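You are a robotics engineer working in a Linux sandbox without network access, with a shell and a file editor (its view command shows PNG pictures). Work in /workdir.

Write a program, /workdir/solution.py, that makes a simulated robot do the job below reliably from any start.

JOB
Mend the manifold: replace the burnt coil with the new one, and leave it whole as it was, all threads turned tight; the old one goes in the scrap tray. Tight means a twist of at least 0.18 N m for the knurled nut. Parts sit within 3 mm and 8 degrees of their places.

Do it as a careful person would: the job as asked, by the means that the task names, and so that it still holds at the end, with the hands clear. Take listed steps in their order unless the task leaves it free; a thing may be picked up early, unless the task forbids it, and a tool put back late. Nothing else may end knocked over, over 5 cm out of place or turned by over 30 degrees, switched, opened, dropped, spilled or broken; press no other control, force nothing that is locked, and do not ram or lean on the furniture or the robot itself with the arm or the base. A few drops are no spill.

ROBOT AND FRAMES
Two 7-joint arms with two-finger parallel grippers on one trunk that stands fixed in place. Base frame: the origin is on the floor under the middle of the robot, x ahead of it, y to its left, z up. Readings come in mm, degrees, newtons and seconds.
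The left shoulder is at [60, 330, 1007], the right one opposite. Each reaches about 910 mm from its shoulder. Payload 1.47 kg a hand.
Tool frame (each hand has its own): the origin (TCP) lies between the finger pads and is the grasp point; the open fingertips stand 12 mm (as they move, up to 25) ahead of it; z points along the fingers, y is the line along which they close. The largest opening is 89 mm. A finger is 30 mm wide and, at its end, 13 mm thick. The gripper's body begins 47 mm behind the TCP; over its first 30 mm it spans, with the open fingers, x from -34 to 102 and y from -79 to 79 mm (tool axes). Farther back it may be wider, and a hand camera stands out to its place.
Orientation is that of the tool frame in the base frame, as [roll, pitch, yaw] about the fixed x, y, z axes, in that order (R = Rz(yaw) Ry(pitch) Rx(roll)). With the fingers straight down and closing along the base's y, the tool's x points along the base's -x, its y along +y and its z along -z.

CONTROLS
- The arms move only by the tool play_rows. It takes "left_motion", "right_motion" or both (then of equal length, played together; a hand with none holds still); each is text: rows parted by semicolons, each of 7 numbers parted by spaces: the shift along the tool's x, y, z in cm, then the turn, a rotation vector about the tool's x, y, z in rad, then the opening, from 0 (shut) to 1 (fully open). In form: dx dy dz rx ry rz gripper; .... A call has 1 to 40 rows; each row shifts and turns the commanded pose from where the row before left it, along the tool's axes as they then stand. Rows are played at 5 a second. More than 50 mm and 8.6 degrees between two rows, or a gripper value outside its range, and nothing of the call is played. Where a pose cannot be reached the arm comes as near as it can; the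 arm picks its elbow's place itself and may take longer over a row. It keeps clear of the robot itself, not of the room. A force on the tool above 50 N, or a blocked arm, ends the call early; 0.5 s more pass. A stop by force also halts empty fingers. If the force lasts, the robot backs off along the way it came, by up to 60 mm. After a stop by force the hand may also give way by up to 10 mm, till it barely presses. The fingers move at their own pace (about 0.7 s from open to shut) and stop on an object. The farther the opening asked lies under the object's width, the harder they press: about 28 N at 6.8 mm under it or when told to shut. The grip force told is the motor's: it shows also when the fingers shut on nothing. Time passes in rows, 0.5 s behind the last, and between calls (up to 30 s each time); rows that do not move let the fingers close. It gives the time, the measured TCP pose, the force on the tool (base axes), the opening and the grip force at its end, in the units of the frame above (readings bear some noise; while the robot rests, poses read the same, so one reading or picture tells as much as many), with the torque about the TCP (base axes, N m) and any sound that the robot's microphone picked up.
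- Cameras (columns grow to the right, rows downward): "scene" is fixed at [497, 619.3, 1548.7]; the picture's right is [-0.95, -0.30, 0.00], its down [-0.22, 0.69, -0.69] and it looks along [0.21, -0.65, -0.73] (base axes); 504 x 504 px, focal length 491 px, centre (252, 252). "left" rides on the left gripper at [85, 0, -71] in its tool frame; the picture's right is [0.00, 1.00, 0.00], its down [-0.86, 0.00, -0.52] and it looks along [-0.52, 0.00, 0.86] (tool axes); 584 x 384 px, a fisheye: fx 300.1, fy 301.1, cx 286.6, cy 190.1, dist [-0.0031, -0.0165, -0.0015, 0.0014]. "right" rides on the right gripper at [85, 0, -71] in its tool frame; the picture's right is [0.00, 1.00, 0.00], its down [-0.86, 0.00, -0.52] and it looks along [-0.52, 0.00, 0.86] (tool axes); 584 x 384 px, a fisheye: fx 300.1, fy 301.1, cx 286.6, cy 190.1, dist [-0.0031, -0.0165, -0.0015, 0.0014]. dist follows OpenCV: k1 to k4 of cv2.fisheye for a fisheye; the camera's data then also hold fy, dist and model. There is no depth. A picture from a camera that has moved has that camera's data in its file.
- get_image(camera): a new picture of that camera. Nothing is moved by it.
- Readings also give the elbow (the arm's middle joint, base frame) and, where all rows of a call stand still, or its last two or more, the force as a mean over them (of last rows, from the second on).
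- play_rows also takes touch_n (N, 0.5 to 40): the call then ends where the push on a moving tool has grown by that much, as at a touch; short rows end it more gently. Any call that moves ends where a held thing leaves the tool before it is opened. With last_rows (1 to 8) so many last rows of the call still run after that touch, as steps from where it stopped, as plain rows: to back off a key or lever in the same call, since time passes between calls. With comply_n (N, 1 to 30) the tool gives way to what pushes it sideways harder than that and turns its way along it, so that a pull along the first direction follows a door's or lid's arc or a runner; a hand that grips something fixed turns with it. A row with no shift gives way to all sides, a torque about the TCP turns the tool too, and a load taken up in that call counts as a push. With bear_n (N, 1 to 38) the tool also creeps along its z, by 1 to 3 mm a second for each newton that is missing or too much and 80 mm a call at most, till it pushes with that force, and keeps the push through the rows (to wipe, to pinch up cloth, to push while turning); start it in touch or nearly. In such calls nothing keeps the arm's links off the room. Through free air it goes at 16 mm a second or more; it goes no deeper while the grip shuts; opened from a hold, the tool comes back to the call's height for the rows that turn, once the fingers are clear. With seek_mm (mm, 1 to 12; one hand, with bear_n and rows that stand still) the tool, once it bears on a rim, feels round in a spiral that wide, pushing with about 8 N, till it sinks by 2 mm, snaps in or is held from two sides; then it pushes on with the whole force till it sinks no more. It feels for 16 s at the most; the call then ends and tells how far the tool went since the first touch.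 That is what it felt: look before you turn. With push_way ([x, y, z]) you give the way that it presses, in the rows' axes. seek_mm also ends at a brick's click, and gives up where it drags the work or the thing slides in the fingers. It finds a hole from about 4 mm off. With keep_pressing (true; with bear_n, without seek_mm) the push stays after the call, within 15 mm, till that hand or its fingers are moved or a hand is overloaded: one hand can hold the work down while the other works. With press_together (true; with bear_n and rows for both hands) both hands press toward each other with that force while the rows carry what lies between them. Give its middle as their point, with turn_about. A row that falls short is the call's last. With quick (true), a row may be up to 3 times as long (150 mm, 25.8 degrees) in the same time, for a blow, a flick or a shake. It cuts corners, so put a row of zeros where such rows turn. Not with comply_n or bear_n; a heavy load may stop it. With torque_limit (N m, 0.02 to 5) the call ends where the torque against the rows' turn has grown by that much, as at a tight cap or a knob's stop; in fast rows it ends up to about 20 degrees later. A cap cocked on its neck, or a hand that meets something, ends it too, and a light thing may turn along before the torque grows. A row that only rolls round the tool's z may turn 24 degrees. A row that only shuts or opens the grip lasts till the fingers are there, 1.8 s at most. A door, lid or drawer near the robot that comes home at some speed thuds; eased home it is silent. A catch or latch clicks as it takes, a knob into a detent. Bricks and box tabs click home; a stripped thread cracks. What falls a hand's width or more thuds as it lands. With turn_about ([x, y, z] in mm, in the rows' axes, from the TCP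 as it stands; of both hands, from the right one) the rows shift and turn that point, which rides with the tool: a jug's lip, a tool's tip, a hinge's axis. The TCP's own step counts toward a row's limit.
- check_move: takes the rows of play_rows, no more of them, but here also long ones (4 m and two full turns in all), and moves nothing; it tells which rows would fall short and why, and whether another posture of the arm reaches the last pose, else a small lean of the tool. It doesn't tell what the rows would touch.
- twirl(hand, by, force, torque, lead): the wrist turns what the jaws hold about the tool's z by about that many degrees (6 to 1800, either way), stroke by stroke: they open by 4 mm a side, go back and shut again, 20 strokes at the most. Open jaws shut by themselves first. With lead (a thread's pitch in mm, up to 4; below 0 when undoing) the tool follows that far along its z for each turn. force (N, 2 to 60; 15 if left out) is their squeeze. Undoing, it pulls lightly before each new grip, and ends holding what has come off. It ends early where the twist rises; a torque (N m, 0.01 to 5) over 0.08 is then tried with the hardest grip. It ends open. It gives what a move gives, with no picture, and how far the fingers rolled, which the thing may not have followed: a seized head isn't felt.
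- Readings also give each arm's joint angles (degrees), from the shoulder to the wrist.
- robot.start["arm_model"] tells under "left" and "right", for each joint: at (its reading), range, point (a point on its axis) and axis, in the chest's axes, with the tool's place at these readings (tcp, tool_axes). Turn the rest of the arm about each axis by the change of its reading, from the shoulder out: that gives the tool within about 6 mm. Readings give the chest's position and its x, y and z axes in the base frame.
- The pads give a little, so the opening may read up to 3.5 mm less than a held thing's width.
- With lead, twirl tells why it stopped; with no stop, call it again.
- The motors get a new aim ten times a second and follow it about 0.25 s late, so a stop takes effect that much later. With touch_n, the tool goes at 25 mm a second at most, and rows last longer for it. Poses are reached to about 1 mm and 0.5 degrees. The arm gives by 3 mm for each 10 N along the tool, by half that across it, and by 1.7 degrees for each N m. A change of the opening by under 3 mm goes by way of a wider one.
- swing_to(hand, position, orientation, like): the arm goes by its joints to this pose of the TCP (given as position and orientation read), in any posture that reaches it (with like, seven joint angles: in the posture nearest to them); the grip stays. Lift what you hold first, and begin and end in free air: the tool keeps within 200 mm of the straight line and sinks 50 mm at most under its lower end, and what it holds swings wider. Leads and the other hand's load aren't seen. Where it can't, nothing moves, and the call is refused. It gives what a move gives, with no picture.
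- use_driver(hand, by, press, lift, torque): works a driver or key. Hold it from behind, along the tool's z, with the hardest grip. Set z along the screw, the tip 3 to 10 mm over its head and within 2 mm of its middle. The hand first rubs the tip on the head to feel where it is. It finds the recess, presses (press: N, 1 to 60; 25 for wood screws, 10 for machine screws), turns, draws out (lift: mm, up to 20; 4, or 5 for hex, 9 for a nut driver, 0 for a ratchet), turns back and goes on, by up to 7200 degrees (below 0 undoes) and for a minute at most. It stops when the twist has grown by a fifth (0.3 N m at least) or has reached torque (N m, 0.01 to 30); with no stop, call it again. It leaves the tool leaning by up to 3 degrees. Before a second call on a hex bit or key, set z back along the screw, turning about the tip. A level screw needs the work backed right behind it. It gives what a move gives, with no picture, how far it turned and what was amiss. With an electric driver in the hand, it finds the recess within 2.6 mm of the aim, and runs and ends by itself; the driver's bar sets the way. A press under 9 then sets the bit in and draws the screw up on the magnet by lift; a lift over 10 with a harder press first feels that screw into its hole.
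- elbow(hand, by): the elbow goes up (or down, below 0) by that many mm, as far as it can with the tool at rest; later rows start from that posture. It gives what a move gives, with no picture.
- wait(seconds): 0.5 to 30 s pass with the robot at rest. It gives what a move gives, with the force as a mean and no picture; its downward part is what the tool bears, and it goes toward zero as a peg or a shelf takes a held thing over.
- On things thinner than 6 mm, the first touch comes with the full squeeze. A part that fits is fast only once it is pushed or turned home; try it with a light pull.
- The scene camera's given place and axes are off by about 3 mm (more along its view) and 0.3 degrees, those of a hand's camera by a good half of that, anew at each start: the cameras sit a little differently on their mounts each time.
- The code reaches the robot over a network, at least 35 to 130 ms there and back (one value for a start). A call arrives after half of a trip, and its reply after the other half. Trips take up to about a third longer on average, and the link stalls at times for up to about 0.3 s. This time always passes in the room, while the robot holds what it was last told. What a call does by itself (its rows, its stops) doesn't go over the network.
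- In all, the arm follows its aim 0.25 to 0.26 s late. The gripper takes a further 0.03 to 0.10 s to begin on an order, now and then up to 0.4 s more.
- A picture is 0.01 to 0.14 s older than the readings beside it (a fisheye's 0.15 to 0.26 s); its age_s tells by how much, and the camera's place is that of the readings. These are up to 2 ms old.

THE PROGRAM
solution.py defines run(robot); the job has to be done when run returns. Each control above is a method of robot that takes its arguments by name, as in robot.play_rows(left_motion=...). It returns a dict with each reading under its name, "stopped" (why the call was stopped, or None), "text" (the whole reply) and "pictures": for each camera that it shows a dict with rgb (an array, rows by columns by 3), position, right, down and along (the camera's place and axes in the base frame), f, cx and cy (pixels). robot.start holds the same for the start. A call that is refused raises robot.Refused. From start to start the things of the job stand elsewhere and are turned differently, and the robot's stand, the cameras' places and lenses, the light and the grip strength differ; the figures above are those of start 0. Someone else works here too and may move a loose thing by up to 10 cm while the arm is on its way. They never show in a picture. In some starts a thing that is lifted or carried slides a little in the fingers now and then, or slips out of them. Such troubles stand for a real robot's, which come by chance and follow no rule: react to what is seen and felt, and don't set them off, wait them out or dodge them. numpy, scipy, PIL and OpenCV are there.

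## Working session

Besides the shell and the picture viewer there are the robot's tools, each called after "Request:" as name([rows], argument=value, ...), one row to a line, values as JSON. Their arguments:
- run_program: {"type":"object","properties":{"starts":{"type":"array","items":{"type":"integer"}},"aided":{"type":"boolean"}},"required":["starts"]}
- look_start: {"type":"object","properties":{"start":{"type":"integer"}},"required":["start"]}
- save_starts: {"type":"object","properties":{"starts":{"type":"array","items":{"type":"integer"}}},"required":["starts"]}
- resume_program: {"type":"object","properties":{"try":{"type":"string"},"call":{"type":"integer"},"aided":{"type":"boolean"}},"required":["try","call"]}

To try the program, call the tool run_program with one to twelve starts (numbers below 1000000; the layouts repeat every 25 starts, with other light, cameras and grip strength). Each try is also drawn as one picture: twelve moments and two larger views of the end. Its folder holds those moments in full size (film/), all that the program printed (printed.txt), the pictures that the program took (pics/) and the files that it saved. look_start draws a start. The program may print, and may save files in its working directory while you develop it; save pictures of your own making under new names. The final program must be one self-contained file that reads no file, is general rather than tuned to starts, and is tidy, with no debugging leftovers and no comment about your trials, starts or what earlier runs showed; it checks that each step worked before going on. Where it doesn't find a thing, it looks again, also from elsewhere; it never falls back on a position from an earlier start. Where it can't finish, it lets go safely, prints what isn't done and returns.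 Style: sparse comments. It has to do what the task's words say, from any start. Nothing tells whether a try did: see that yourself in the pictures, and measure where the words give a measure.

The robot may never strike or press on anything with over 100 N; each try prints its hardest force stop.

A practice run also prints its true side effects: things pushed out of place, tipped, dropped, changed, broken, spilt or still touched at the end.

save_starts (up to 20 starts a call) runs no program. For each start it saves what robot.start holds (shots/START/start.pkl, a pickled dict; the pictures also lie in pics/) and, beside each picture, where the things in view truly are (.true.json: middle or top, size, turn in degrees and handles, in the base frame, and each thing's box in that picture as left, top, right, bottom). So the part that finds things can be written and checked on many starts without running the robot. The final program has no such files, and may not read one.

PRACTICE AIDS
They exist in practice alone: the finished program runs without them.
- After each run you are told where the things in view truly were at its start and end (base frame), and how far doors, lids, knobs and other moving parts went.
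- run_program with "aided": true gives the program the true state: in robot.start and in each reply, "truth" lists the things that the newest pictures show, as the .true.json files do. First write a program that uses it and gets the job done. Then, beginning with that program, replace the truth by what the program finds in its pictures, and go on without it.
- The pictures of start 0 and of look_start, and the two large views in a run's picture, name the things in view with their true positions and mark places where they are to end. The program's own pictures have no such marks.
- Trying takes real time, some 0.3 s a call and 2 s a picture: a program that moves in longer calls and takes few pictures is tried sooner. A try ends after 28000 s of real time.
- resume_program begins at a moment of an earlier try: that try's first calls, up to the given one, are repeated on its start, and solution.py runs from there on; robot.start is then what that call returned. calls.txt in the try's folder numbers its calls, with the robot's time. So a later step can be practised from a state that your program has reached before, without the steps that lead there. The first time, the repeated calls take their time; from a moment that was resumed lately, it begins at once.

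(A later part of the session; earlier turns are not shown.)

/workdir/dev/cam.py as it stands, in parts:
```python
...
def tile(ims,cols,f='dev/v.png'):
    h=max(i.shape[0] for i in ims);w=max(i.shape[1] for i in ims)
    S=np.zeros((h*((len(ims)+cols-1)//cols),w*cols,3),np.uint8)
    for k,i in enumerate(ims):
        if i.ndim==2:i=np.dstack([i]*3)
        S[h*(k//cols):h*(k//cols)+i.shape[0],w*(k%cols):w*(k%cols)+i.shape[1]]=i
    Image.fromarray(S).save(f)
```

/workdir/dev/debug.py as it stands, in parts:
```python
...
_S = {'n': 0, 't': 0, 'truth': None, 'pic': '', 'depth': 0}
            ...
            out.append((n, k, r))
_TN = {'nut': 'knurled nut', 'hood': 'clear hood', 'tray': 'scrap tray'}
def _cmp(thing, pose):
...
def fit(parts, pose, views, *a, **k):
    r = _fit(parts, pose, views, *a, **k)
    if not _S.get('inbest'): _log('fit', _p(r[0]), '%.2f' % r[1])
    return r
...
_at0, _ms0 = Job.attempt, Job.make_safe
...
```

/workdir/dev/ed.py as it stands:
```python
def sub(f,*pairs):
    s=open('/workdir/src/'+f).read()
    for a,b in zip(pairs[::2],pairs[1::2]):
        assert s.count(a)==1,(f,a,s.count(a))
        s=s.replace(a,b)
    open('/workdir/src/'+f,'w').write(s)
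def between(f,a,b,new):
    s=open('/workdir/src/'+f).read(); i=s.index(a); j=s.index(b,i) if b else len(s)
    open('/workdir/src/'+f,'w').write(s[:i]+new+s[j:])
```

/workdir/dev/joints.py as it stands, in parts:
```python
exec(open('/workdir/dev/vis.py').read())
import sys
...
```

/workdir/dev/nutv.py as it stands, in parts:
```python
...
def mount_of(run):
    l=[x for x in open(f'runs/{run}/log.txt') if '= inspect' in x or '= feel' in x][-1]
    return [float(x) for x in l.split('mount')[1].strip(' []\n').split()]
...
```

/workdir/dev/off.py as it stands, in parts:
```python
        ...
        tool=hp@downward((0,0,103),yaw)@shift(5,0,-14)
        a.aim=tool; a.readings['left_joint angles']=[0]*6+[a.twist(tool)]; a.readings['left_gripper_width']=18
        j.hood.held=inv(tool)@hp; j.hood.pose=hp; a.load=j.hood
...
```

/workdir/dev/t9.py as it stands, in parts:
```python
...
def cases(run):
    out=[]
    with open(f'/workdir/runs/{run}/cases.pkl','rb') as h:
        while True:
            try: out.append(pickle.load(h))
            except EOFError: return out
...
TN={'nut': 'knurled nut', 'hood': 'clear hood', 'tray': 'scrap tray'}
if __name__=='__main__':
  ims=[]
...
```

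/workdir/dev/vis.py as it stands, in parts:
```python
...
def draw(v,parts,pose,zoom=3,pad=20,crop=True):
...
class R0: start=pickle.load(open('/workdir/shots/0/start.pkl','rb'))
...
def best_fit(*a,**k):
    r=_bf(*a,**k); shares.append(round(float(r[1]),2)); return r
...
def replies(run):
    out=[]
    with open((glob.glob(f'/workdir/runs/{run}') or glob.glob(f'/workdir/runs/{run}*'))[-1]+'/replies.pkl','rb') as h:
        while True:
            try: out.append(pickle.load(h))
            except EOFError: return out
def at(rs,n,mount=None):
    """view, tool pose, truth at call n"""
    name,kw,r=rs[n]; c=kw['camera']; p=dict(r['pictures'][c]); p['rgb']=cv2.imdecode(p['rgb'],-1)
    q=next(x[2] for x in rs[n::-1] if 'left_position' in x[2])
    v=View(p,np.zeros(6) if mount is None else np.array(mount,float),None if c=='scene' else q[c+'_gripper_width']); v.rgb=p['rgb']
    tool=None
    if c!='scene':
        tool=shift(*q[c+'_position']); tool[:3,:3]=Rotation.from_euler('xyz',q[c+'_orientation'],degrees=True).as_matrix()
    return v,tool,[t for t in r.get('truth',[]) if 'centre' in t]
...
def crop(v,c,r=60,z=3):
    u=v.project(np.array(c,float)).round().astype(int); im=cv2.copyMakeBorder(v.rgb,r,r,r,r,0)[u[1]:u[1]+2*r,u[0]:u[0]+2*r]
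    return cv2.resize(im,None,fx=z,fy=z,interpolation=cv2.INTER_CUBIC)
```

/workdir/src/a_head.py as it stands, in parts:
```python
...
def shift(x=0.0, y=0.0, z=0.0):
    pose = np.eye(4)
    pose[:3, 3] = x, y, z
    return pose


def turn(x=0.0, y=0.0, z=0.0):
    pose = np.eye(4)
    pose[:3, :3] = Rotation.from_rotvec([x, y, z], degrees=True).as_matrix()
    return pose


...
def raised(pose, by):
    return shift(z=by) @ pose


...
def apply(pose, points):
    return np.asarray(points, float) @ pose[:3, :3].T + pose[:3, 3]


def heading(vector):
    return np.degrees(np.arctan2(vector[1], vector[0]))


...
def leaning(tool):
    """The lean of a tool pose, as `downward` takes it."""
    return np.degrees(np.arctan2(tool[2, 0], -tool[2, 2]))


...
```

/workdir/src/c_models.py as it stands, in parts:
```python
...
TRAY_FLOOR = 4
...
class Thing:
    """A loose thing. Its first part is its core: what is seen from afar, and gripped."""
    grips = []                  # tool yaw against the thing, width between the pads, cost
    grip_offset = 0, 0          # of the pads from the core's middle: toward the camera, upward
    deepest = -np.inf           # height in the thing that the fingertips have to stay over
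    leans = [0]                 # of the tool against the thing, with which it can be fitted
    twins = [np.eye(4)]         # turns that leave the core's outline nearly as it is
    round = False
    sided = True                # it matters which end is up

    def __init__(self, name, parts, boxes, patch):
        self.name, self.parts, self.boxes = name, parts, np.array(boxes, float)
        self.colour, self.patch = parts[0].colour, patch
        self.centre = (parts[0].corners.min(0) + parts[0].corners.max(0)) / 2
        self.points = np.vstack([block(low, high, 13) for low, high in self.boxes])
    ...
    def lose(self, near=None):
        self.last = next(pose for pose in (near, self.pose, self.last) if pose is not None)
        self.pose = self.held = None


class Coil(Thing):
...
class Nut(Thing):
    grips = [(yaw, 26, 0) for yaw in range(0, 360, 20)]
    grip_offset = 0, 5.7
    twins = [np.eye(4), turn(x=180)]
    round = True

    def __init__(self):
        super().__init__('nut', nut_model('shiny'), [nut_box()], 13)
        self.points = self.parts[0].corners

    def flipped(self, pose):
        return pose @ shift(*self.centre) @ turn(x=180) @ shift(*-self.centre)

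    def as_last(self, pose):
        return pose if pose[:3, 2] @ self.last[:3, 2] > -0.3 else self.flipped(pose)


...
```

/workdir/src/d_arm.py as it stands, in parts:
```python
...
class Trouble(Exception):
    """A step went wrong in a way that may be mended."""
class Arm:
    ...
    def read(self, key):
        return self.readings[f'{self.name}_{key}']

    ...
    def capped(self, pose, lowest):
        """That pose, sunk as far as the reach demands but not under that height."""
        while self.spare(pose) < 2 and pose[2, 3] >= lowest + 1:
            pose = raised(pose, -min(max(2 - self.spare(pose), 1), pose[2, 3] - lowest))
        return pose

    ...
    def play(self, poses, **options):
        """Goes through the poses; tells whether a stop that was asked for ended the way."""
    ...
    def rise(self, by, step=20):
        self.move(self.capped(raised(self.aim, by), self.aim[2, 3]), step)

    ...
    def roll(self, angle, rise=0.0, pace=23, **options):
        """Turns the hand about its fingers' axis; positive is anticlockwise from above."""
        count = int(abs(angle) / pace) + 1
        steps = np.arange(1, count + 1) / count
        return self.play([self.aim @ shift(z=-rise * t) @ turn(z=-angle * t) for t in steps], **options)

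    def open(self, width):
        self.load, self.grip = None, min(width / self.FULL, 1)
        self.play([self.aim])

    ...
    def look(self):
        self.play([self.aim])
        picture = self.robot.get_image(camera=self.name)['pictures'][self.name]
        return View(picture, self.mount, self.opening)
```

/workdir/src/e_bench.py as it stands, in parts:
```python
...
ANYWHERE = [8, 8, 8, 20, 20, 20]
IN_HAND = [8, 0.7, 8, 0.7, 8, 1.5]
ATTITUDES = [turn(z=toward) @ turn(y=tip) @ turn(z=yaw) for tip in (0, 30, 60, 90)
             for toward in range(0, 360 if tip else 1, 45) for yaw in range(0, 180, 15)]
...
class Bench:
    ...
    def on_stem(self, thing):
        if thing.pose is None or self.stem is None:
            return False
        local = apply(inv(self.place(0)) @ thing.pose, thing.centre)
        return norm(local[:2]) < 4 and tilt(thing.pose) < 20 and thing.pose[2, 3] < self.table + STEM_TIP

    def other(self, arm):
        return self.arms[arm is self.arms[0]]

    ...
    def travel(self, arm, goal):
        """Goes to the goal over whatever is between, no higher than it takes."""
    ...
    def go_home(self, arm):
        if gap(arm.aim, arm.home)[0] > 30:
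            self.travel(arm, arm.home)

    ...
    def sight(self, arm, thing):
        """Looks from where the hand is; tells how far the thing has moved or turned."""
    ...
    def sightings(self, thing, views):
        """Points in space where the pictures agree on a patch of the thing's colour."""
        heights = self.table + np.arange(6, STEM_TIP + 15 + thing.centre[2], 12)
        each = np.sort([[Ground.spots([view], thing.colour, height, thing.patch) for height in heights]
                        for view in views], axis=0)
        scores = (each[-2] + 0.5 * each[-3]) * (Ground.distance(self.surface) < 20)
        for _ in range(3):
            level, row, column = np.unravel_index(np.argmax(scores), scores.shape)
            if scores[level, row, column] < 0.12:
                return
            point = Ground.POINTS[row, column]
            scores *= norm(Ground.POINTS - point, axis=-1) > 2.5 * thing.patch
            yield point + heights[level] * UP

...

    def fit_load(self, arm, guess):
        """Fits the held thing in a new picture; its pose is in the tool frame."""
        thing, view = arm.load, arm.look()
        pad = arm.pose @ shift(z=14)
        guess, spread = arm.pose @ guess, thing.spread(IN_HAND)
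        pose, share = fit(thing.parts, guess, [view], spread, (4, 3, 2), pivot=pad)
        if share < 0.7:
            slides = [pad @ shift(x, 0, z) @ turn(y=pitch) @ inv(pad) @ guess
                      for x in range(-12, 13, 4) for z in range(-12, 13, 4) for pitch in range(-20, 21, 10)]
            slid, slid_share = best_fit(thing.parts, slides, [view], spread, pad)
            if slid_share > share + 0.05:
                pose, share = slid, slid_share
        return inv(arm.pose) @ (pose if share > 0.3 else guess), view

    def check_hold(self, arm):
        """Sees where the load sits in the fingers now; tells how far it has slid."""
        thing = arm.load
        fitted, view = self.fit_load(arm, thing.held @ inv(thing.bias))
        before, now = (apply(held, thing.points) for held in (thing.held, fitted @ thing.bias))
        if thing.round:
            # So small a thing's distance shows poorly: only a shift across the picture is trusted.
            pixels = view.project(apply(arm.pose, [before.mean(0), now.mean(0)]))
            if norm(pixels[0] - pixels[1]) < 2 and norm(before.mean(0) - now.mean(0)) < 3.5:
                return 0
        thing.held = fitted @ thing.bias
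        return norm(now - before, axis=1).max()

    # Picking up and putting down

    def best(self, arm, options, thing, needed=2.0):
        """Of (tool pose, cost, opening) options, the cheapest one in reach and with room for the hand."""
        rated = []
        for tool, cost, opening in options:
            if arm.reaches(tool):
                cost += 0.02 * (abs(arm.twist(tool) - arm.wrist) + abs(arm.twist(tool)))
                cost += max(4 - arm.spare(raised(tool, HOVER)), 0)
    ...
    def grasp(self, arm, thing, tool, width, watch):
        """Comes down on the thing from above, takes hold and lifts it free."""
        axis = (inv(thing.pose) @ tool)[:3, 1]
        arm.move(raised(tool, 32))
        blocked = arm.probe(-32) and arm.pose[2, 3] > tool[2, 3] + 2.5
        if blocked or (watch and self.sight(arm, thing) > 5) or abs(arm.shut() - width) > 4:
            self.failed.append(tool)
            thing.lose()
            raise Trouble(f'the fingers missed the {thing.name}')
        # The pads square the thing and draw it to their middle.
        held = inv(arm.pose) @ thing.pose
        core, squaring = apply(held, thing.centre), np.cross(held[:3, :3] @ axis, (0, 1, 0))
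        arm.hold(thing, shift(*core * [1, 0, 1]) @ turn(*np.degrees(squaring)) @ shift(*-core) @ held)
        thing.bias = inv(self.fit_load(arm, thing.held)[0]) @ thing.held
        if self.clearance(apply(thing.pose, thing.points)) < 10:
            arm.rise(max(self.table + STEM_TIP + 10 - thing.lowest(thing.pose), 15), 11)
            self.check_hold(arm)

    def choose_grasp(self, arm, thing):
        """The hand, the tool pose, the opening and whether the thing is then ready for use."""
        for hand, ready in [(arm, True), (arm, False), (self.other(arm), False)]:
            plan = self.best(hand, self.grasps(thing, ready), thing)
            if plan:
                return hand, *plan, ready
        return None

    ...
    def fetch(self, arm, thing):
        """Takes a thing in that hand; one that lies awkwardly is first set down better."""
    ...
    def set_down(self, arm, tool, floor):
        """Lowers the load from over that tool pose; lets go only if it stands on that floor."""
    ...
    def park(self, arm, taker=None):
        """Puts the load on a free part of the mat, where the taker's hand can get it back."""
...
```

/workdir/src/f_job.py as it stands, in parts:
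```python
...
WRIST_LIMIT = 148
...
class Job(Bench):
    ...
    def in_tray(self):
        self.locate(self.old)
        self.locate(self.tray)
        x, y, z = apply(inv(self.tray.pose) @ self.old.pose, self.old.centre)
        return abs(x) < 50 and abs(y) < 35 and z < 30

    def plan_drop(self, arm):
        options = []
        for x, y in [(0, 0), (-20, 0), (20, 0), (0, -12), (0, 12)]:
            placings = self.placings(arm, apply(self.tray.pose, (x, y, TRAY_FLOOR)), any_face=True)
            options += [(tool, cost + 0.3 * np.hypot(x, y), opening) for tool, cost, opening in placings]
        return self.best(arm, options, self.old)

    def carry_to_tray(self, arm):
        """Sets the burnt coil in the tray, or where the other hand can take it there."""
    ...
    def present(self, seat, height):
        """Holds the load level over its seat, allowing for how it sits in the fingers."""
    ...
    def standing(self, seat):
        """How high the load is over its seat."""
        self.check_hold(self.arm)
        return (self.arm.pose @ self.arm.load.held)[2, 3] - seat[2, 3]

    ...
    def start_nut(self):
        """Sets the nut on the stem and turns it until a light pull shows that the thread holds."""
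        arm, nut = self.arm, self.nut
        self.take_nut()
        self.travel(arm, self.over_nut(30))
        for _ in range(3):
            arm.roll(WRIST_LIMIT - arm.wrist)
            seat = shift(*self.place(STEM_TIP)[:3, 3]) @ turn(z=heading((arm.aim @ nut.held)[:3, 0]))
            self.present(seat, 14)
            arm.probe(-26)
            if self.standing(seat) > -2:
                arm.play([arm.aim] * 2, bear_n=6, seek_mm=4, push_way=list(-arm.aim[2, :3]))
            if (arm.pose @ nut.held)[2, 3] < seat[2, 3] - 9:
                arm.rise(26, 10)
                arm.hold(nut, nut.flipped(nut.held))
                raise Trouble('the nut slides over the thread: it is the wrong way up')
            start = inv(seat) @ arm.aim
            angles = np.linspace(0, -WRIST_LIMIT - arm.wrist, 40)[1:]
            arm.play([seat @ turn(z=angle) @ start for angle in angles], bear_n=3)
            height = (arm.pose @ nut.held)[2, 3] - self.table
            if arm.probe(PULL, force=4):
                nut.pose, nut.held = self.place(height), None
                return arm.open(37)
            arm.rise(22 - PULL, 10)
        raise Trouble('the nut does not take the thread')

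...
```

```bash
cd /workdir && W=190 dev/lg 021_start4 174 190 all | head -60; echo; W=190 dev/lg 021_start0 220 242 all
```

```text
 174 285.3 fit (668.6 249.5 739.7 y-105.1 t0.0) 0.74
 174 285.3 = sight 0.97 nut (668.6 249.5 739.7 y-105.1 t0.0) ERR [0.55 0.46 0.45] yaw 0.0 tilt 0.0/0
 174 285.3 grasp left nut (668.6 249.5 766.8 y-65.1 t180.0) 26 True
 175 286.4 > l 2 [666.9,248.9,796.9] j7 -52.9 F [-0.3,0.2,-0.8] tz 0.02 w 48.5 0.2 
 176 288.8 > l 9 {touch_n: 3.0} [668.6,250.5,765.8] j7 -52.7 F [-0.2,0.6,-0.3] tz 0.01 w 48.5 0.2 
 176 288.8 sight left nut
 177 289.6 > l 1 [668.5,250.4,765.9] j7 -52.7 F [0.15,-0.37,0.35] tz -0.02 w 48.5 0.1 
 178 289.6 fit (668.1 249.3 739.7 y-105.1 t0.0) 0.80
 178 289.6 = sight 0.51 nut (668.1 249.3 739.7 y-105.1 t0.0) ERR [0.06 0.33 0.45] yaw 0.0 tilt 0.0/0
 179 291.3 > l 1 [668.2,250.0,766.2] j7 -52.6 F [-0.3,-0.05,0.15] tz 0.0 w 25.3 28.3 
 180 292.1 > l 1 [668.2,250.1,766.3] j7 -52.6 F [0.15,0.18,0.05] tz -0.01 w 25.3 27.9 
 181 292.1 fit (669.7 247.3 742.1 y-105.3 t0.9) 0.72
 182 296.1 > l 15 [674.6,52.7,883.8] j7 -36.6 F [0.9,-0.9,-0.7] tz 0.01 w 25.3 28.6 
 183 298.4 > l 9 [676.0,50.4,884.1] j7 136.9 F [0.0,-0.3,-0.2] tz 0.02 w 25.3 28.2 
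 183 298.4 present (675.3 50.1 839.7 y79.4 t0.0) 14
 184 300.2 > l 5 [676.1,48.2,879.6] j7 137.1 F [0.2,0.6,-0.4] tz 0.02 w 25.3 27.3 
 185 301.0 > l 1 [676.2,48.3,880.0] j7 137.1 F [-0.06,-0.19,-0.16] tz -0.01 w 25.3 28.1 
 186 301.0 fit (676.3 48.6 853.3 y79.1 t0.8) 0.77
 186 301.0 = check_hold 3.97 nut held (2.5 0.5 -29.1 y140.0 t0.3) ERR [ 1.83 -2.55 -2.29] yaw 0.0 tilt 0.2/1
 187 301.9 > l 1 [674.3,51.8,883.1] j7 137.3 F [-0.3,-1.2,0.1] tz 0.01 w 25.3 27.7 
 188 302.7 > l 1 [674.3,51.8,883.0] j7 137.3 F [0.09,0.22,-0.43] tz 0.02 w 25.3 28.0 
 189 302.7 fit (674.4 51.8 856.1 y79.6 t0.7) 0.76
 189 302.7 = check_hold 0 nut held (2.5 0.5 -29.1 y140.0 t0.3) ERR [ 1.94 -2.04 -2.29] yaw 0.0 tilt 0.2/1
 190 303.7 > l 1 [673.5,51.2,882.7] j7 137.3 F [0.1,-0.2,-0.7] tz -0.02 w 25.3 27.9 

 220 362.2 fit (728.7 340.2 739.7 y179.7 t0.0) 0.85
 220 362.2 = sight 0.77 nut (728.7 340.2 739.7 y179.7 t0.0) ERR [-0.32 1.19 0.55] yaw 0.0 tilt 0.0/0
 220 362.2 grasp left nut (728.7 340.2 766.8 y-60.3 t180.0) 26 True
 221 363.6 > l 2 [729.8,340.3,800.1] j7 -60.3 F [1.1,0.4,-0.2] tz 0.0 w 47.8 0.0 
 222 366.0 > l 9 {touch_n: 3.0} [727.8,340.6,766.2] j7 -60.3 F [0.1,-0.1,0.0] tz -0.01 w 47.8 0.1 
 222 366.0 sight left nut
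 223 366.8 > l 1 [727.6,340.6,766.0] j7 -60.3 F [-0.22,-0.25,0.23] tz 0.01 w 47.8 0.1 
 224 366.8 fit (728.3 339.7 739.7 y179.7 t0.0) 0.77
 224 366.8 = sight 0.57 nut (728.3 339.7 739.7 y179.7 t0.0) ERR [-0.67 0.74 0.55] yaw 0.0 tilt 0.0/0
 225 368.4 > l 1 [727.9,340.1,765.9] j7 -60.2 F [0.0,0.06,0.19] tz 0.03 w 25.7 28.3 
 226 369.2 > l 1 [727.9,340.2,765.9] j7 -60.2 F [0.1,-0.04,-0.27] tz -0.01 w 25.7 28.1 
 227 369.2 fit (728.9 337.6 741.4 y179.5 t1.6) 0.76
 228 373.7 > l 16 [723.1,151.5,882.9] j7 -43.8 F [-0.2,-0.2,-0.1] tz 0.0 w 25.7 27.7 
 229 376.1 > l 9 [723.9,150.2,882.6] j7 137.8 F [0.0,0.9,-0.1] tz 0.01 w 25.7 27.8 
 229 376.1 present (724.6 150.3 839.7 y11.4 t0.0) 14
 230 377.9 > l 5 [724.9,149.1,878.4] j7 138.2 F [0.5,-0.6,-0.7] tz 0.02 w 25.7 28.1 
 231 378.8 > l 1 [724.9,149.1,878.7] j7 138.2 F [-0.23,-0.1,-0.53] tz -0.02 w 25.7 27.9 
 232 378.8 fit (723.9 149.4 852.0 y11.5 t0.5) 0.74
 232 378.8 = check_hold 3.12 nut held (1.2 -0.9 -28.3 y60.0 t0.9) ERR [ 1.03 -2.33 -1.83] yaw 0.0 tilt 1.1/0
 233 379.9 > l 1 [724.1,150.6,880.8] j7 138.7 F [-0.9,0.1,-0.2] tz -0.04 w 25.7 28.1 
 234 380.7 > l 1 [724.2,150.5,880.7] j7 138.7 F [-0.05,-0.08,-0.88] tz -0.02 w 25.7 28.1 
 235 380.7 fit (723.3 151.5 854.1 y11.5 t1.3) 0.71
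 235 380.7 = check_hold 0 nut held (1.2 -0.9 -28.3 y60.0 t0.9) ERR [ 1.2 -2.55 -1.85] yaw 0.0 tilt 0.2/1
 236 381.9 > l 1 [724.1,151.6,881.6] j7 138.5 F [-0.1,-1.4,-1.3] tz 0.0 w 25.7 28.3 
 237 383.8 > l 7 {touch_n: 3.0} [725.1,150.6,864.9] j7 138.4 F [0.5,0.4,0.4] tz 0.01 w 25.7 27.9 @7 TOUCH 
 238 384.7 > l 1 [725.2,150.7,864.9] j7 138.4 F [-0.31,-0.23,0.07] tz 0.0 w 25.7 28.1 
 239 384.7 fit (724.2 151.5 837.8 y11.5 t0.7) 0.71
 239 384.7 = check_hold 0 nut held (1.2 -0.9 -28.3 y60.0 t0.9) ERR [ 1.2 -2.35 -2.65] yaw 0.0 tilt 0.2/1
 240 393.4 > l 39 {bear_n: 3} [723.8,150.1,864.8] j7 -132.4 F [0.4,1.2,2.9] tz 0.02 w 25.7 28.1 
 241 394.7 > l 3 {touch_n: 4} [723.8,150.0,873.7] j7 -132.4 F [0.0,0.3,-0.8] tz -0.03 w 25.7 28.5 
 242 395.7 > l 2 [723.0,150.0,885.2] j7 -132.5 F [-0.5,-0.2,-0.6] tz 0.0 w 25.7 27.9 
```

```bash
cd /workdir && cat > dev/t8.py <<'E'
exec(open('/workdir/dev/vis.py').read())
import os
for d in sorted(glob.glob('/workdir/runs/0*')):
    if not os.path.exists(d+'/replies.pkl'): continue
    run=os.path.basename(d)
    if run[:3] in('018','019','020'): continue
    rs=replies(run); q=None; prev=None
    for n,(name,kw,r) in enumerate(rs):
        if 'left_position' in r and name!='get_image':
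            q=r
            if r['left_grasp_force']<10: prev=None
        if name=='get_image' and kw['camera']=='left' and q['left_grasp_force']>10 and r.get('truth'):
            tool=shift(*q['left_position']); tool[:3,:3]=Rotation.from_euler('xyz',q['left_orientation'],degrees=True).as_matrix()
            ts=[t for t in r['truth'] if 'centre' in t and (t['name']=='clear hood')==(q['left_gripper_width']<21)]
            if not ts: continue
            t=min(ts,key=lambda t:norm(np.array(t['centre'])-apply(tool,(0,0,20))))
            p=apply(inv(tool),t['centre'])
            if prev and prev[0]==t['name'] and norm(p-prev[1])>1.7 and norm(p)<90: print(run,n,t['name'],'d',(p-prev[1]).round(1),'tilt',prev[2],t['tilt'],'lean %.0f'%leaning(tool))
            prev=t['name'],p,t['tilt']
E
dev/py dev/t8.py
```

```text
016_start0 260 clear hood d [ 0.4 -0.7  2.5] tilt 29 25 lean 0
016_start0 264 clear hood d [ 0.3 -3.6 -0.7] tilt 25 29 lean 0
016_start0 268 clear hood d [2.4 1.5 0.2] tilt 29 34 lean 2
016_start17 157 new coil d [-0.   0.6  3.4] tilt 0 2 lean -0
021_start5 116 burnt coil d [ 0.7 -0.1  3.5] tilt 0 1 lean -0
```

```bash
cd /workdir && W=190 dev/lg 021_start0 131 135 all | grep -i fit; grep -h -B1 '= sight.*new coil' runs/021*/log.txt | grep fit; cat > dev/t8.py <<'E'
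exec(open('/workdir/dev/vis.py').read())
rs=replies('021_start0'); ims=[]
c=Coil('c','blue'); P=shift(577.5,136.4,739.7)@turn(z=145.1)
for n in (131,135):
    v,tool,ts=at(rs,n); print([t for t in ts if t['name']=='new coil']); ims.append(v.rgb); ims.append(cv2.resize(draw(v,c.parts,P,4),(584,384)))
tile(ims,2)
E
dev/py dev/t8.py
```

```text
 131 220.2 fit (577.5 136.4 739.7 y145.1 t0.0) 0.99
 135 225.0 fit (582.3 138.1 739.7 y145.3 t0.0) 0.02
 135 225.0 bestfit (624.1 76.9 739.7 y140.0 t0.0) 0.06
 135 225.0 bestfit (624.3 76.5 739.7 y90.0 t0.0) 0.05
 131  220.2       fit (577.5 136.4 739.7 y145.1 t0.0) 0.99
 131  214.5       fit (835.2 241.9 739.8 y111.4 t0.0) 0.97
 135  219.1         fit (835.2 241.8 739.8 y111.6 t0.0) 1.00
 150  254.9       fit (577.7 -1.8 739.7 y-14.1 t0.0) 0.92
 154  259.2         fit (577.9 -1.9 739.7 y-13.3 t0.0) 0.95
 188  308.5       fit (541.4 93.1 739.7 y97.8 t0.0) 1.00
 192  312.7         fit (541.6 93.0 739.7 y97.9 t0.0) 1.00
[{'name': 'new coil', 'centre': [578.0, 136.0, 756.0], 'size': [26.0, 34.0, 32.0], 'yaw': -35.0, 'tilt': 0, 'foot_top_z': [740.0, 772.0]}]
[{'name': 'new coil', 'centre': [612.0, 55.0, 756.0], 'size': [26.0, 34.0, 32.0], 'yaw': -23.0, 'tilt': 0, 'foot_top_z': [740.0, 772.0]}]
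```

```bash
cd /workdir && cat > dev/tmp2.py <<'E'
exec(open('/workdir/dev/ed.py').read())
between('e_bench.py','    def fit_load(','    # Picking up and putting down','''    def fit_load(self, arm, guess):
        """Fits the held thing in a new picture; its pose is in the tool frame."""
        thing, view = arm.load, arm.look()
        pad = arm.pose @ shift(z=14)
        guess, spread = arm.pose @ guess, thing.spread([thing.play, 0.7, 8, 0.7, 8, 1.5])
        pose, share = fit(thing.parts, guess, [view], spread, (4, 3, 2), pivot=pad)
        if share < 0.7:
            slides = [pad @ shift(x, 0, z) @ turn(y=pitch) @ inv(pad) @ guess
                      for x in range(-thing.play, thing.play + 1, 4)
                      for z in range(-12, 13, 4) for pitch in range(-20, 21, 10)]
            slid, slid_share = best_fit(thing.parts, slides, [view], spread, pad)
            if slid_share > share + 0.05:
                pose, share = slid, slid_share
        return inv(arm.pose) @ (pose if share > 0.3 else guess)

    def check_hold(self, arm):
        """Sees where the load sits in the fingers now; tells how far it has slid."""
        thing = arm.load
        before, thing.held = thing.held, self.fit_load(arm, thing.held @ inv(thing.bias)) @ thing.bias
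        return norm(apply(thing.held, thing.points) - apply(before, thing.points), axis=1).max()

''')
sub('e_bench.py',"IN_HAND = [8, 0.7, 8, 0.7, 8, 1.5]\n","","inv(self.fit_load(arm, thing.held)[0])","inv(self.fit_load(arm, thing.held))")
sub('c_models.py',"    twins = [np.eye(4)]         #","    play = 12                   # by which it may slide across the fingers\n    twins = [np.eye(4)]         #",
"    grip_offset = 0, 5.7\n","    grip_offset = 0, 5.7\n    play = 0                    # so small a thing's distance from the camera shows poorly\n")
sub('f_job.py','''        for _ in range(3):
            arm.roll(WRIST_LIMIT - arm.wrist)''','''        for again in range(3):
            arm.roll(WRIST_LIMIT - arm.wrist)''',"if self.standing(seat) > -2:","if self.standing(seat) > -3 or again:")
E
python3 dev/tmp2.py; cat > dev/t8.py <<'E'
exec(open('/workdir/dev/vis.py').read())
# replay the nut's in-hand fits with the new rule
import re
for run in ['021_start0','021_start4','021_start5','021_start16']:
    rs=replies(run); log=open(f'/workdir/runs/{run}/log.txt').read().split('\n')
    mount=[np.array(re.findall(r'-?\d+\.\d*',l.split('mount')[1]),float) for l in log if '= inspect' in l][0]
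    b=Job(R0); arm=b.arms[0]; nut=b.nut; out=[]
    for i,l in enumerate(log):
        if '= sight' in l and ' nut ' in l and 'None' not in l:
            x,y,z,yaw=map(float,re.findall(r'\((\S+) (\S+) (\S+) y(\S+) ',l)[0]); pose=shift(x,y,z)@turn(z=yaw); fresh=True
        if ' IMG left' in l:
            n=int(l.split()[0]); v,tool,ts=at(rs,n,mount)
            if not 24<v.opening<27 or 'pose' not in dir() or pose is None: continue
            t=[t for t in ts if t['name']=='knurled nut']
            if not t: continue
            t=min(t,key=lambda t:norm(t['centre']-tool[:3,3]))
            if norm(t['centre']-tool[:3,3])>30: continue
            arm.readings.update(rs[n-1][2]); arm.look=lambda: v; arm.load=nut
            if fresh:
                h=inv(tool)@pose; h[1,3]=0; nut.held=h; nut.bias=inv(b.fit_load(arm,h))@h; fresh=False; out.append('| bias %s'%nut.bias[:3,3].round(1))
            else:
                s=b.check_hold(arm); out.append('%.1f %s'%(s,(apply(nut.held,nut.centre)-apply(inv(tool),t['centre'])).round(1)))
    pose=None
    print(run,*out)
E
dev/py dev/t8.py
```

```text
021_start0 | bias [-0.2 -0.2  0.1] 1.2 [-0.7 -0.7  0.4] 0.4 [-1.  -0.4  0.2] 0.7 [-0.9 -0.5  1.5] 0.4 [-1.1 -0.9  0.4] 0.2 [-1.3 -0.4  1.2] 0.1 [-1.2 -0.5  0.7] 0.3 [-1.1 -0.6  1.1] 1.0 [-1.2  0.2  0.9] | bias [ 0.  -0.4 -0.1] 1.3 [-0.3 -0.7  0.9] 0.2 [-0.8 -0.9  0.6] 0.2 [-0.8 -0.7  0.6]
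021_start4 | bias [ 0.2 -0.  -0.1] 1.0 [ 0.2  0.3 -0.6] 0.2 [ 0.5  0.5 -0.7] 0.4 [-0.1  0.8  0.5] 0.4 [0.2 0.9 0.5] 0.4 [-0.4  0.5  0.3] 0.4 [-0.1  0.2 -0.1] 0.5 [0.3 0.6 0.2] 0.8 [ 0.3 -0.4  0.3] | bias [ 0.2 -0.1  0. ] 0.6 [-0.7  0.2  0.3] 0.6 [-0.9  0.9  0.8]
021_start5 | bias [-0.2 -0.  -0.1] 1.2 [-0.6 -0.2  0.6] 0.8 [-0.  -0.8  0.4]
021_start16 | bias [-0.1 -0.3 -0.1] 0.4 [-0.1 -0.3  0.2] 0.5 [-0.5 -0.   0.8]
```

```bash
cd /workdir && grep STATE runs/021_start5/log.txt | tr -s ' ' | tr '\n' ';'; grep STATE runs/021_start16/log.txt | tr -s ' ' | tr '\n' ';'; cat > dev/exp2.py <<'E'
def _flip(job): job.nut.pose = job.nut.flipped(job.nut.pose)
_S['on_resume'] = _flip; _S['until'] = 7
E
N=$(grep 'STATE 7' runs/021_start5/log.txt | head -1 | awk '{print $1}'); echo $N; sed -n "$((N-1)),$((N+2))p" runs/021_start5/calls.txt | cut -c1-150; EXP=dev/exp2.py dev/build 021_start5 $N
```

```text
 0 0.0 STATE 0; 14 27.2 STATE 1; 17 35.1 STATE 2; 37 63.4 STATE 3; 46 76.4 STATE 4; 106 175.8 STATE 5; 117 193.9 STATE 5; 183 290.2 STATE 6; 210 332.8 STATE 7; 282 444.7 STATE 8; 306 478.7 STATE 9; 306 478.7 STATE 9; 0 0.0 STATE 0; 14 25.7 STATE 1; 17 34.2 STATE 2; 37 63.4 STATE 3; 46 76.6 STATE 4; 106 178.1 STATE 5; 127 208.9 STATE 6; 151 236.4 STATE 7; 228 357.8 STATE 8; 252 394.0 STATE 9; 252 394.0 STATE 9;210
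209 332.8 s play_rows
210 332.8 s get_image
211 334.0 s play_rows
212 337.2 s play_rows
1700 solution.py
```

Request:
resume_program(try="021_start5", call=210, aided=true)

```text
start 5: the program ran to its end; ended at 725 s after 259 calls; force stops 0; side effects: vb burnt was dropped, not set down; picture: runs/022_start5/film.png
truly, at the start (base frame, mm): coil middle [675.0, 108.0, 812.0], turned -90.0 degrees; new coil middle [542.0, 93.0, 756.0], turned 98.0 degrees; coil middle [675.0, -8.0, 812.0], turned -90.0 degrees; clear hood middle [675.0, 50.0, 819.0], turned -90.0 degrees; knurled nut middle [675.0, 108.0, 834.0], turned -90.0 degrees; knurled nut middle [675.0, 50.0, 834.0], turned -90.0 degrees; knurled nut middle [675.0, -8.0, 834.0], turned -90.0 degrees; burnt coil middle [675.0, 50.0, 812.0], turned -90.0 degrees; scrap tray top [685.0, -224.0, 744.0], turned -120.0 degrees; scrap tray middle [685.0, -224.0, 757.0], turned -120.0 degrees
truly, at the end (base frame, mm): coil middle [675.0, 108.0, 812.0], turned -90.0 degrees; new coil middle [675.0, 50.0, 812.0], turned 88.0 degrees; coil middle [675.0, -8.0, 812.0], turned -90.0 degrees; clear hood middle [718.0, 455.0, 795.0], turned -90.0 degrees; knurled nut middle [675.0, 108.0, 834.0], turned -90.0 degrees; knurled nut middle [675.0, 50.0, 834.0], turned 91.0 degrees; knurled nut middle [675.0, -8.0, 834.0], turned -90.0 degrees; burnt coil middle [552.0, -123.0, 756.0], turned -105.0 degrees; scrap tray top [685.0, -224.0, 744.0], turned -120.0 degrees
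  found nut (685.6 241.7 753.1 y-140.4 t90.8) ERR [-0.82 -0.08  0.01] yaw 0.0 tilt 90.8/90
  found nut (683.1 248.9 739.7 y106.2 t0.0) 
300 466s TROUBLE the nut slides over the thread: it is the wrong way up
  found nut (679.2 248.6 753.3 y133.4 t180.0) ERR [-0.8  -0.36  0.54] yaw 0.0 tilt 180.0/180
  found nut (694.9 246.4 752.8 y-45.0 t89.7) ERR [ 0.07 -0.4  -0.19] yaw 0.0 tilt 89.7/90
  found nut (686.6 250.2 739.7 y104.5 t0.0) ERR [-0.37  0.22  0.54] yaw 0.0 tilt 0.0/0
Not done: put the hood back (skipped).
calls 469 time 725 cpu 34
```

```bash
cd /workdir && ls runs/020_start9 runs/022_start5; cat runs/020_start9/printed.txt | head -12;  W=190 dev/lg 022_start5 210 330 all | grep -v -e 'fit (' -e '{touch' | grep -e '=' -e TROUB -e 'park' -e 'set_down' | head -50
```

```text
runs/020_start9:
calls.txt
cases.pkl
film
film.png
log.txt
pics
printed.txt
replies.pkl
solution.py
states.pkl

runs/022_start5:
calls.txt
cases.pkl
film
film.png
log.txt
pics
printed.txt
replies.pkl
solution.py
states.pkl
TEST DROP hood row 0 of 20 [666.7, 171.4, 987.0]
31 44s TROUBLE the hood slipped out of the fingers
  found hood (675.1 95.0 769.5 y-94.4 t0.0) ERR [ 0.05  0.04 -0.95] yaw 0.6 tilt 0.0/0
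63 97s TROUBLE the hood slipped out of the fingers
  found hood (633.6 420.0 739.5 y-91.6 t0.0) ERR [ 0.62 -0.03  0.03] yaw 0.4 tilt 0.0/0
TEST DROP nut row 8 of 15 [547.4, 287.5, 807.1]
162 254s TROUBLE the nut slipped out of the fingers
  found nut (605.3 216.4 739.5 y-90.1 t0.0) ERR [0.32 0.4  0.03] yaw 0.0 tilt 0.0/0
TEST DROP burnt coil row 18 of 21 [577.4, -201.6, 872.0]
212 326s TROUBLE the burnt coil slipped out of the fingers
  found burnt coil (610.1 -183.8 774.3 y145.1 t177.2) ERR [-0.19  2.61 -1.7 ] yaw -0.9 tilt 177.2/180
TEST DROP new coil row 19 of 23 [675.3, 100.3, 891.8]
 210 0.0 = choose_grasp (left (668.1 249.7 768.5 y-5.1 t125.0) 48 False) 
 214 342.4 = sight 2.84 nut (680.9 246.2 753.3 y-105.1 t180.0) ERR [-0.1 -0.78 0.54] yaw 0.0 tilt 180.0/0
 218 346.7 = sight 0.47 nut (681.4 246.2 753.3 y-105.1 t180.0) ERR [ 0.37 -0.79 0.54] yaw 0.0 tilt 180.0/0
 221 349.0 park left left
 221 349.0 set_down left (693.1 232.3 771.3 y-50.1 t159.9) 739.74
 225 357.1 = check_hold 0.75 nut held (7.4 0.6 -19.8 y84.2 t125.0) ERR [ 0.14 -0.3 -0.03] yaw 0.0 tilt 104.9/75
 227 359.6 = set_down True 
 248 385.4 = recognise (685.6 241.7 753.1 y-140.4 t90.8) nut ERR [-0.82 -0.08 0.01] yaw 0.0 tilt 90.8/90
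 248 385.4 = locate True nut (685.6 241.7 753.1 y-140.4 t90.8) ERR [-0.82 -0.08 0.01] yaw 0.0 tilt 90.8/90
 248 385.4 = choose_grasp (left (673.9 252.7 773.1 y-57.7 t138.3) 48 False) 
 255 397.9 park left left
 255 397.9 set_down left (687.5 243.2 770.0 y-49.6 t159.9) 739.74
 259 404.8 = check_hold 1.02 nut held (-0.2 0.1 -26.4 y129.0 t47.3) ERR [-0.23 0.26 0.69] yaw 0.0 tilt 27.3/152
 261 407.5 = set_down True 
 282 432.9 = recognise (683.1 248.9 739.7 y106.2 t0.0) nut 
 282 432.9 = locate True nut (683.1 248.9 739.7 y106.2 t0.0) 
 282 432.9 = choose_grasp (left (683.1 248.9 766.8 y-53.8 t180.0) 48 True) 
 294 453.1 = check_hold 1.15 nut held (-1.2 -1.1 -26.9 y-20.0 t0.5) ERR [-0.6 -0.5 -0.09] yaw 0.0 tilt 0.5/180
 298 456.9 = check_hold 0.84 nut held (-1.3 -0.6 -26.3 y-20.0 t1.0) ERR [-1.06 -0.54 -0.6 ] yaw 0.0 tilt 0.5/179
 300 465.9 TROUBLE the nut slides over the thread: it is the wrong way up
 300 465.9 park left
 300 465.9 set_down left (680.9 247.4 765.4 y109.7 t179.0) 739.74
 304 473.1 = check_hold 1.29 nut held (-1.1 -0.3 -13.4 y-20.0 t178.9) ERR [-0.36 -0.59 -1.05] yaw 0.0 tilt 178.0/180
 306 475.9 = set_down True 
 329 503.6 = recognise (679.2 248.6 739.7 y133.4 t0.0) nut ERR [-0.8 -0.36 0.54] yaw 0.0 tilt 0.0/180
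 329 503.6 = locate True nut (679.2 248.6 753.3 y133.4 t180.0) ERR [-0.8 -0.36 0.54] yaw 0.0 tilt 180.0/180
 329 503.6 = choose_grasp (left (668.8 246.2 769.4 y13.4 t130.0) 48 False) 
```

View /workdir/runs/022_start5/film.png

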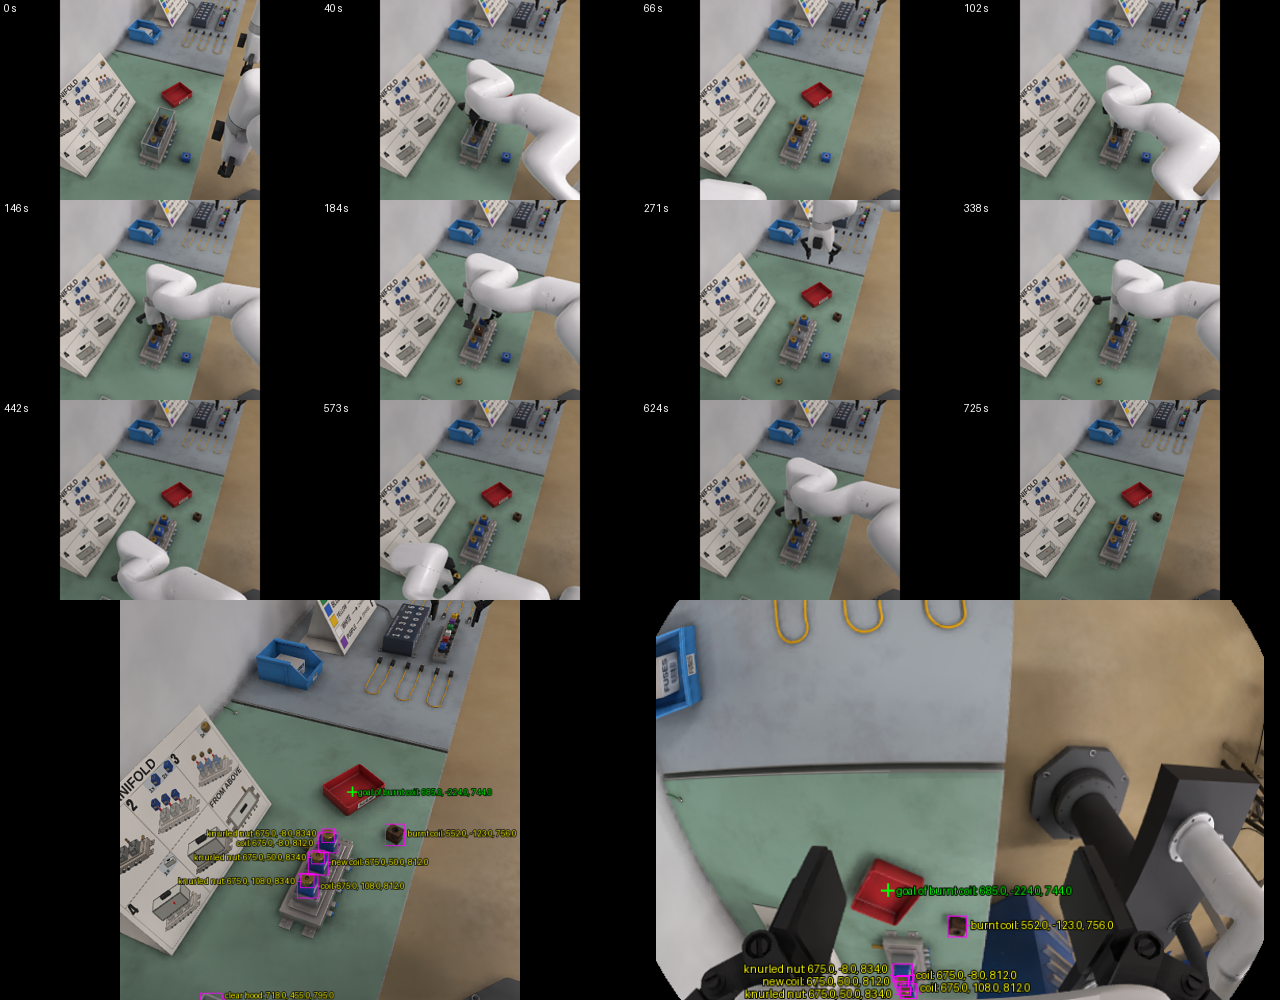

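```bash
cd /workdir && cat > dev/exp2.py <<'E'
def _drop(job):
    a = job.arm; job.fetch(a, job.old); p = job.plan_drop(a)[0]
    job.travel(a, raised(p, 110)); a.open(60); a.play([a.aim]*5); job.old.lose(p); job.go_home(a)
    raise SystemExit
def _r(job):
    try: _drop(job)
    except SystemExit: pass
_S['on_resume'] = _r; _S['until'] = 4
E
EXP=dev/exp2.py dev/build 021_start16 106
```

```text
1706 solution.py
```

Request:
resume_program(try="021_start16", call=106)

```text
start 16: the program ran to its end; ended at 204 s after 14 calls; force stops 0; side effects: vb burnt was dropped, not set down; picture: runs/023_start16/film.png
truly, at the start (base frame, mm): coil middle [725.0, 308.0, 812.0], turned -90.0 degrees; new coil middle [835.0, 241.0, 756.0], turned -69.0 degrees; coil middle [725.0, 192.0, 812.0], turned -90.0 degrees; clear hood middle [725.0, 250.0, 819.0], turned -90.0 degrees; knurled nut middle [725.0, 308.0, 834.0], turned -90.0 degrees; knurled nut middle [725.0, 250.0, 834.0], turned -90.0 degrees; knurled nut middle [725.0, 192.0, 834.0], turned -90.0 degrees; burnt coil middle [725.0, 250.0, 812.0], turned -90.0 degrees; scrap tray top [604.0, 310.0, 744.0], turned -78.0 degrees; scrap tray middle [604.0, 310.0, 757.0], turned -78.0 degrees
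truly, at the end (base frame, mm): coil middle [725.0, 308.0, 812.0], turned -90.0 degrees; new coil middle [835.0, 241.0, 756.0], turned -69.0 degrees; coil middle [725.0, 192.0, 812.0], turned -90.0 degrees; clear hood middle [673.0, 601.0, 795.0], turned -90.0 degrees; knurled nut middle [725.0, 308.0, 834.0], turned -90.0 degrees; knurled nut middle [720.0, 440.0, 746.0], turned 43.0 degrees; knurled nut middle [725.0, 192.0, 834.0], turned -90.0 degrees; burnt coil middle [601.0, 312.0, 760.0], turned -151.0 degrees; scrap tray top [604.0, 310.0, 744.0], turned -78.0 degrees; scrap tray middle [604.0, 310.0, 757.0], turned -78.0 degrees
Not done: put the burnt coil in the tray (skipped); fit the new coil (skipped); fit and tighten the nut (not reached); put the hood back (not reached).
calls 120 time 204 cpu 4
```

```bash
cd /workdir && cat > dev/tmp2.py <<'E'
exec(open('/workdir/dev/ed.py').read())
between('f_job.py','    def carry_to_tray(','    def present(','''    def carry_to_tray(self, arm):
        """Tells whether that hand set the burnt coil in the tray, or left it for the other one."""
        for _ in range(4):
            plan = self.plan_drop(arm)
            if plan is None:
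                self.park(arm, self.other(arm))
                return False
            self.travel(arm, arm.capped(raised(plan[0], 90), plan[0][2, 3]))
            moved = self.sight(arm, self.tray)
            if self.tray.pose is None:
                break
            if moved < 6 and self.set_down(arm, plan[0], self.table + TRAY_FLOOR):
                if self.sight(arm, self.tray) > 10:
                    self.old.lose()
                return True
        raise Trouble('the tray cannot be got at')

    def scrap_coil(self):
        """A coil that has fallen into the tray is set down properly too, if it can be gripped."""
        for _ in range(4):
            inside = self.in_tray()
            nearest = min(self.arms, key=lambda arm: norm(self.tray.pose[:3, 3] - arm.shoulder))
            arm = self.arm if self.on_stem(self.old) else nearest
            if inside and self.choose_grasp(arm, self.old) is None:
                return
            self.fetch(arm, self.old)
            if self.carry_to_tray(arm) and self.in_tray():
                return
        raise Trouble('the burnt coil is not in the tray')

''')
E
python3 dev/tmp2.py; cat > dev/exp2.py <<'E'
def _r(job):
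    a, nut = job.arm, job.nut
    def go(): job.fetch(a, nut)
    go()
    for x, y, z in [(29, 0, 104), (-29, 10, 104), (0, 36, 104), (20, -38, 104), (-100, 0, 104)]:
        print('DROP AT', x, y, z)
        job.travel(a, job.manifold @ shift(x, y, z) @ turn(z=heading((inv(job.manifold) @ a.aim @ nut.held)[:3, 0])) @ inv(nut.held))
        p = a.pose @ nut.held; a.open(40); nut.lose(p); a.rise(60)
        why = _at0(job, go)
        if why: print('FAILED', why); break
_S['on_resume'] = _r; _S['until'] = 4
E
EXP=dev/exp2.py dev/build 021_start16 106
```

```text
1713 solution.py
```

Request:
resume_program(try="021_start16", call=106, aided=true)

```text
start 16: the program ran to its end; ended at 1378 s after 773 calls; force stops 0; side effects: none; picture: runs/024_start16/film.png
truly, at the start (base frame, mm): coil middle [725.0, 308.0, 812.0], turned -90.0 degrees; new coil middle [835.0, 241.0, 756.0], turned -69.0 degrees; coil middle [725.0, 192.0, 812.0], turned -90.0 degrees; clear hood middle [725.0, 250.0, 819.0], turned -90.0 degrees; knurled nut middle [725.0, 308.0, 834.0], turned -90.0 degrees; knurled nut middle [725.0, 250.0, 834.0], turned -90.0 degrees; knurled nut middle [725.0, 192.0, 834.0], turned -90.0 degrees; burnt coil middle [725.0, 250.0, 812.0], turned -90.0 degrees; scrap tray top [604.0, 310.0, 744.0], turned -78.0 degrees; scrap tray middle [604.0, 310.0, 757.0], turned -78.0 degrees
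truly, at the end (base frame, mm): coil middle [725.0, 308.0, 812.0], turned -90.0 degrees; new coil middle [835.0, 241.0, 756.0], turned -69.0 degrees; coil middle [725.0, 192.0, 812.0], turned -90.0 degrees; clear hood middle [673.0, 601.0, 795.0], turned -90.0 degrees; knurled nut middle [725.0, 308.0, 834.0], turned -90.0 degrees; knurled nut middle [719.0, 220.0, 807.0], turned 57.0 degrees; knurled nut middle [725.0, 192.0, 834.0], turned -90.0 degrees; burnt coil middle [725.0, 249.0, 812.0], turned -90.0 degrees; scrap tray top [604.0, 310.0, 744.0], turned -78.0 degrees; scrap tray middle [604.0, 310.0, 757.0], turned -78.0 degrees
DROP AT 29 0 104
276 442s TROUBLE the nut is nowhere to be seen
434 683s TROUBLE the nut is nowhere to be seen
571 890s TROUBLE the nut is nowhere to be seen
728 1136s TROUBLE the nut is nowhere to be seen
876 1367s TROUBLE the nut is nowhere to be seen
FAILED the nut is nowhere to be seen
Not done: put the burnt coil in the tray (skipped); fit the new coil (not reached); fit and tighten the nut (not reached); put the hood back (not reached).
calls 879 time 1378 cpu 218
```

```bash
cd /workdir && W=190 dev/lg 024_start16 118 280 all | grep -e 'recogn' -e 'bestfit' -e locate | head -24; cat > dev/t8.py <<'E'
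exec(open('/workdir/dev/t9.py').read().split("if __name__")[0])
run='024_start16'; rs=replies(run); cs=cases(run); ims=[]
k=0
for c in cs[:8]:
    print(c['kind'],[n for n,_ in c['views']],c['args'])
for c in cs[:2]:
    for n,m in c['views']:
        v,tool,ts=at(rs,n-106,m); ims.append(crop(v,(719,220,807),50,4)); print([t for t in ts if t['name']=='knurled nut' and t['centre'][2]<830])
tile(ims,4)
E
dev/py dev/t8.py
```

```text
 120 199.5 locate nut
 141 225.4 recognise nut . [720. 224. 817.76]
 141 225.4 bestfit (733.6 242.4 831.9 y-88.4 t86.1) 0.23
 141 225.4 bestfit (716.2 241.3 833.8 y-92.4 t88.0) 0.21
 141 225.4 = recognise None nut 
 151 241.0 recognise nut . [728. 256. 841.76]
 151 241.0 bestfit (730.8 228.8 817.0 y-88.0 t89.1) 0.27
 151 241.0 bestfit (730.8 229.6 817.0 y-87.7 t89.1) 0.25
 151 241.0 = recognise None nut 
 161 256.6 recognise nut . [688. 260. 745.76]
 161 256.6 bestfit (729.8 236.9 761.5 y-77.8 t74.3) 0.21
 161 256.6 bestfit (717.0 234.4 775.8 y-78.5 t114.1) 0.21
 161 256.6 = recognise None nut 
 182 285.9 recognise nut . [720. 224. 817.76]
 182 285.9 bestfit (732.7 241.4 831.3 y-97.3 t86.7) 0.22
 182 285.9 bestfit (732.7 241.5 831.3 y-97.2 t86.8) 0.22
 182 285.9 = recognise None nut 
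 192 301.5 recognise nut . [728. 256. 841.76]
 192 301.5 bestfit (730.9 230.2 818.7 y-88.8 t89.3) 0.24
 192 301.5 bestfit (730.9 230.1 818.8 y-87.7 t90.0) 0.23
 192 301.5 = recognise None nut 
 202 317.4 recognise nut . [688. 256. 745.76]
 202 317.4 bestfit (730.8 240.7 755.3 y-90.8 t74.3) 0.18
 202 317.4 bestfit (718.5 239.3 767.7 y-95.5 t114.4) 0.22
sightings [124, 127, 130, 131] ()
recognise [135, 138, 141] (array([720.  , 224.  , 817.76]),)
recognise [145, 148, 151] (array([728.  , 256.  , 841.76]),)
recognise [155, 158, 161] (array([688.  , 260.  , 745.76]),)
sightings [165, 168, 171, 172] ()
recognise [176, 179, 182] (array([720.  , 224.  , 817.76]),)
recognise [186, 189, 192] (array([728.  , 256.  , 841.76]),)
recognise [196, 199, 202] (array([688.  , 256.  , 745.76]),)
[{'name': 'knurled nut', 'centre': [719.0, 220.0, 807.0], 'size': [26.0, 26.0, 13.0], 'yaw': 57.0, 'tilt': 65, 'foot_top_z': [789.0, 825.0]}]
[{'name': 'knurled nut', 'centre': [719.0, 220.0, 807.0], 'size': [26.0, 26.0, 13.0], 'yaw': 57.0, 'tilt': 65, 'foot_top_z': [789.0, 825.0]}]
[{'name': 'knurled nut', 'centre': [719.0, 220.0, 807.0], 'size': [26.0, 26.0, 13.0], 'yaw': 57.0, 'tilt': 65, 'foot_top_z': [789.0, 825.0]}]
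[{'name': 'knurled nut', 'centre': [719.0, 220.0, 807.0], 'size': [26.0, 26.0, 13.0], 'yaw': 57.0, 'tilt': 65, 'foot_top_z': [789.0, 825.0]}]
[{'name': 'knurled nut', 'centre': [719.0, 220.0, 807.0], 'size': [26.0, 26.0, 13.0], 'yaw': 57.0, 'tilt': 65, 'foot_top_z': [789.0, 825.0]}]
[{'name': 'knurled nut', 'centre': [719.0, 220.0, 807.0], 'size': [26.0, 26.0, 13.0], 'yaw': 57.0, 'tilt': 65, 'foot_top_z': [789.0, 825.0]}]
[{'name': 'knurled nut', 'centre': [719.0, 220.0, 807.0], 'size': [26.0, 26.0, 13.0], 'yaw': 57.0, 'tilt': 65, 'foot_top_z': [789.0, 825.0]}]
```

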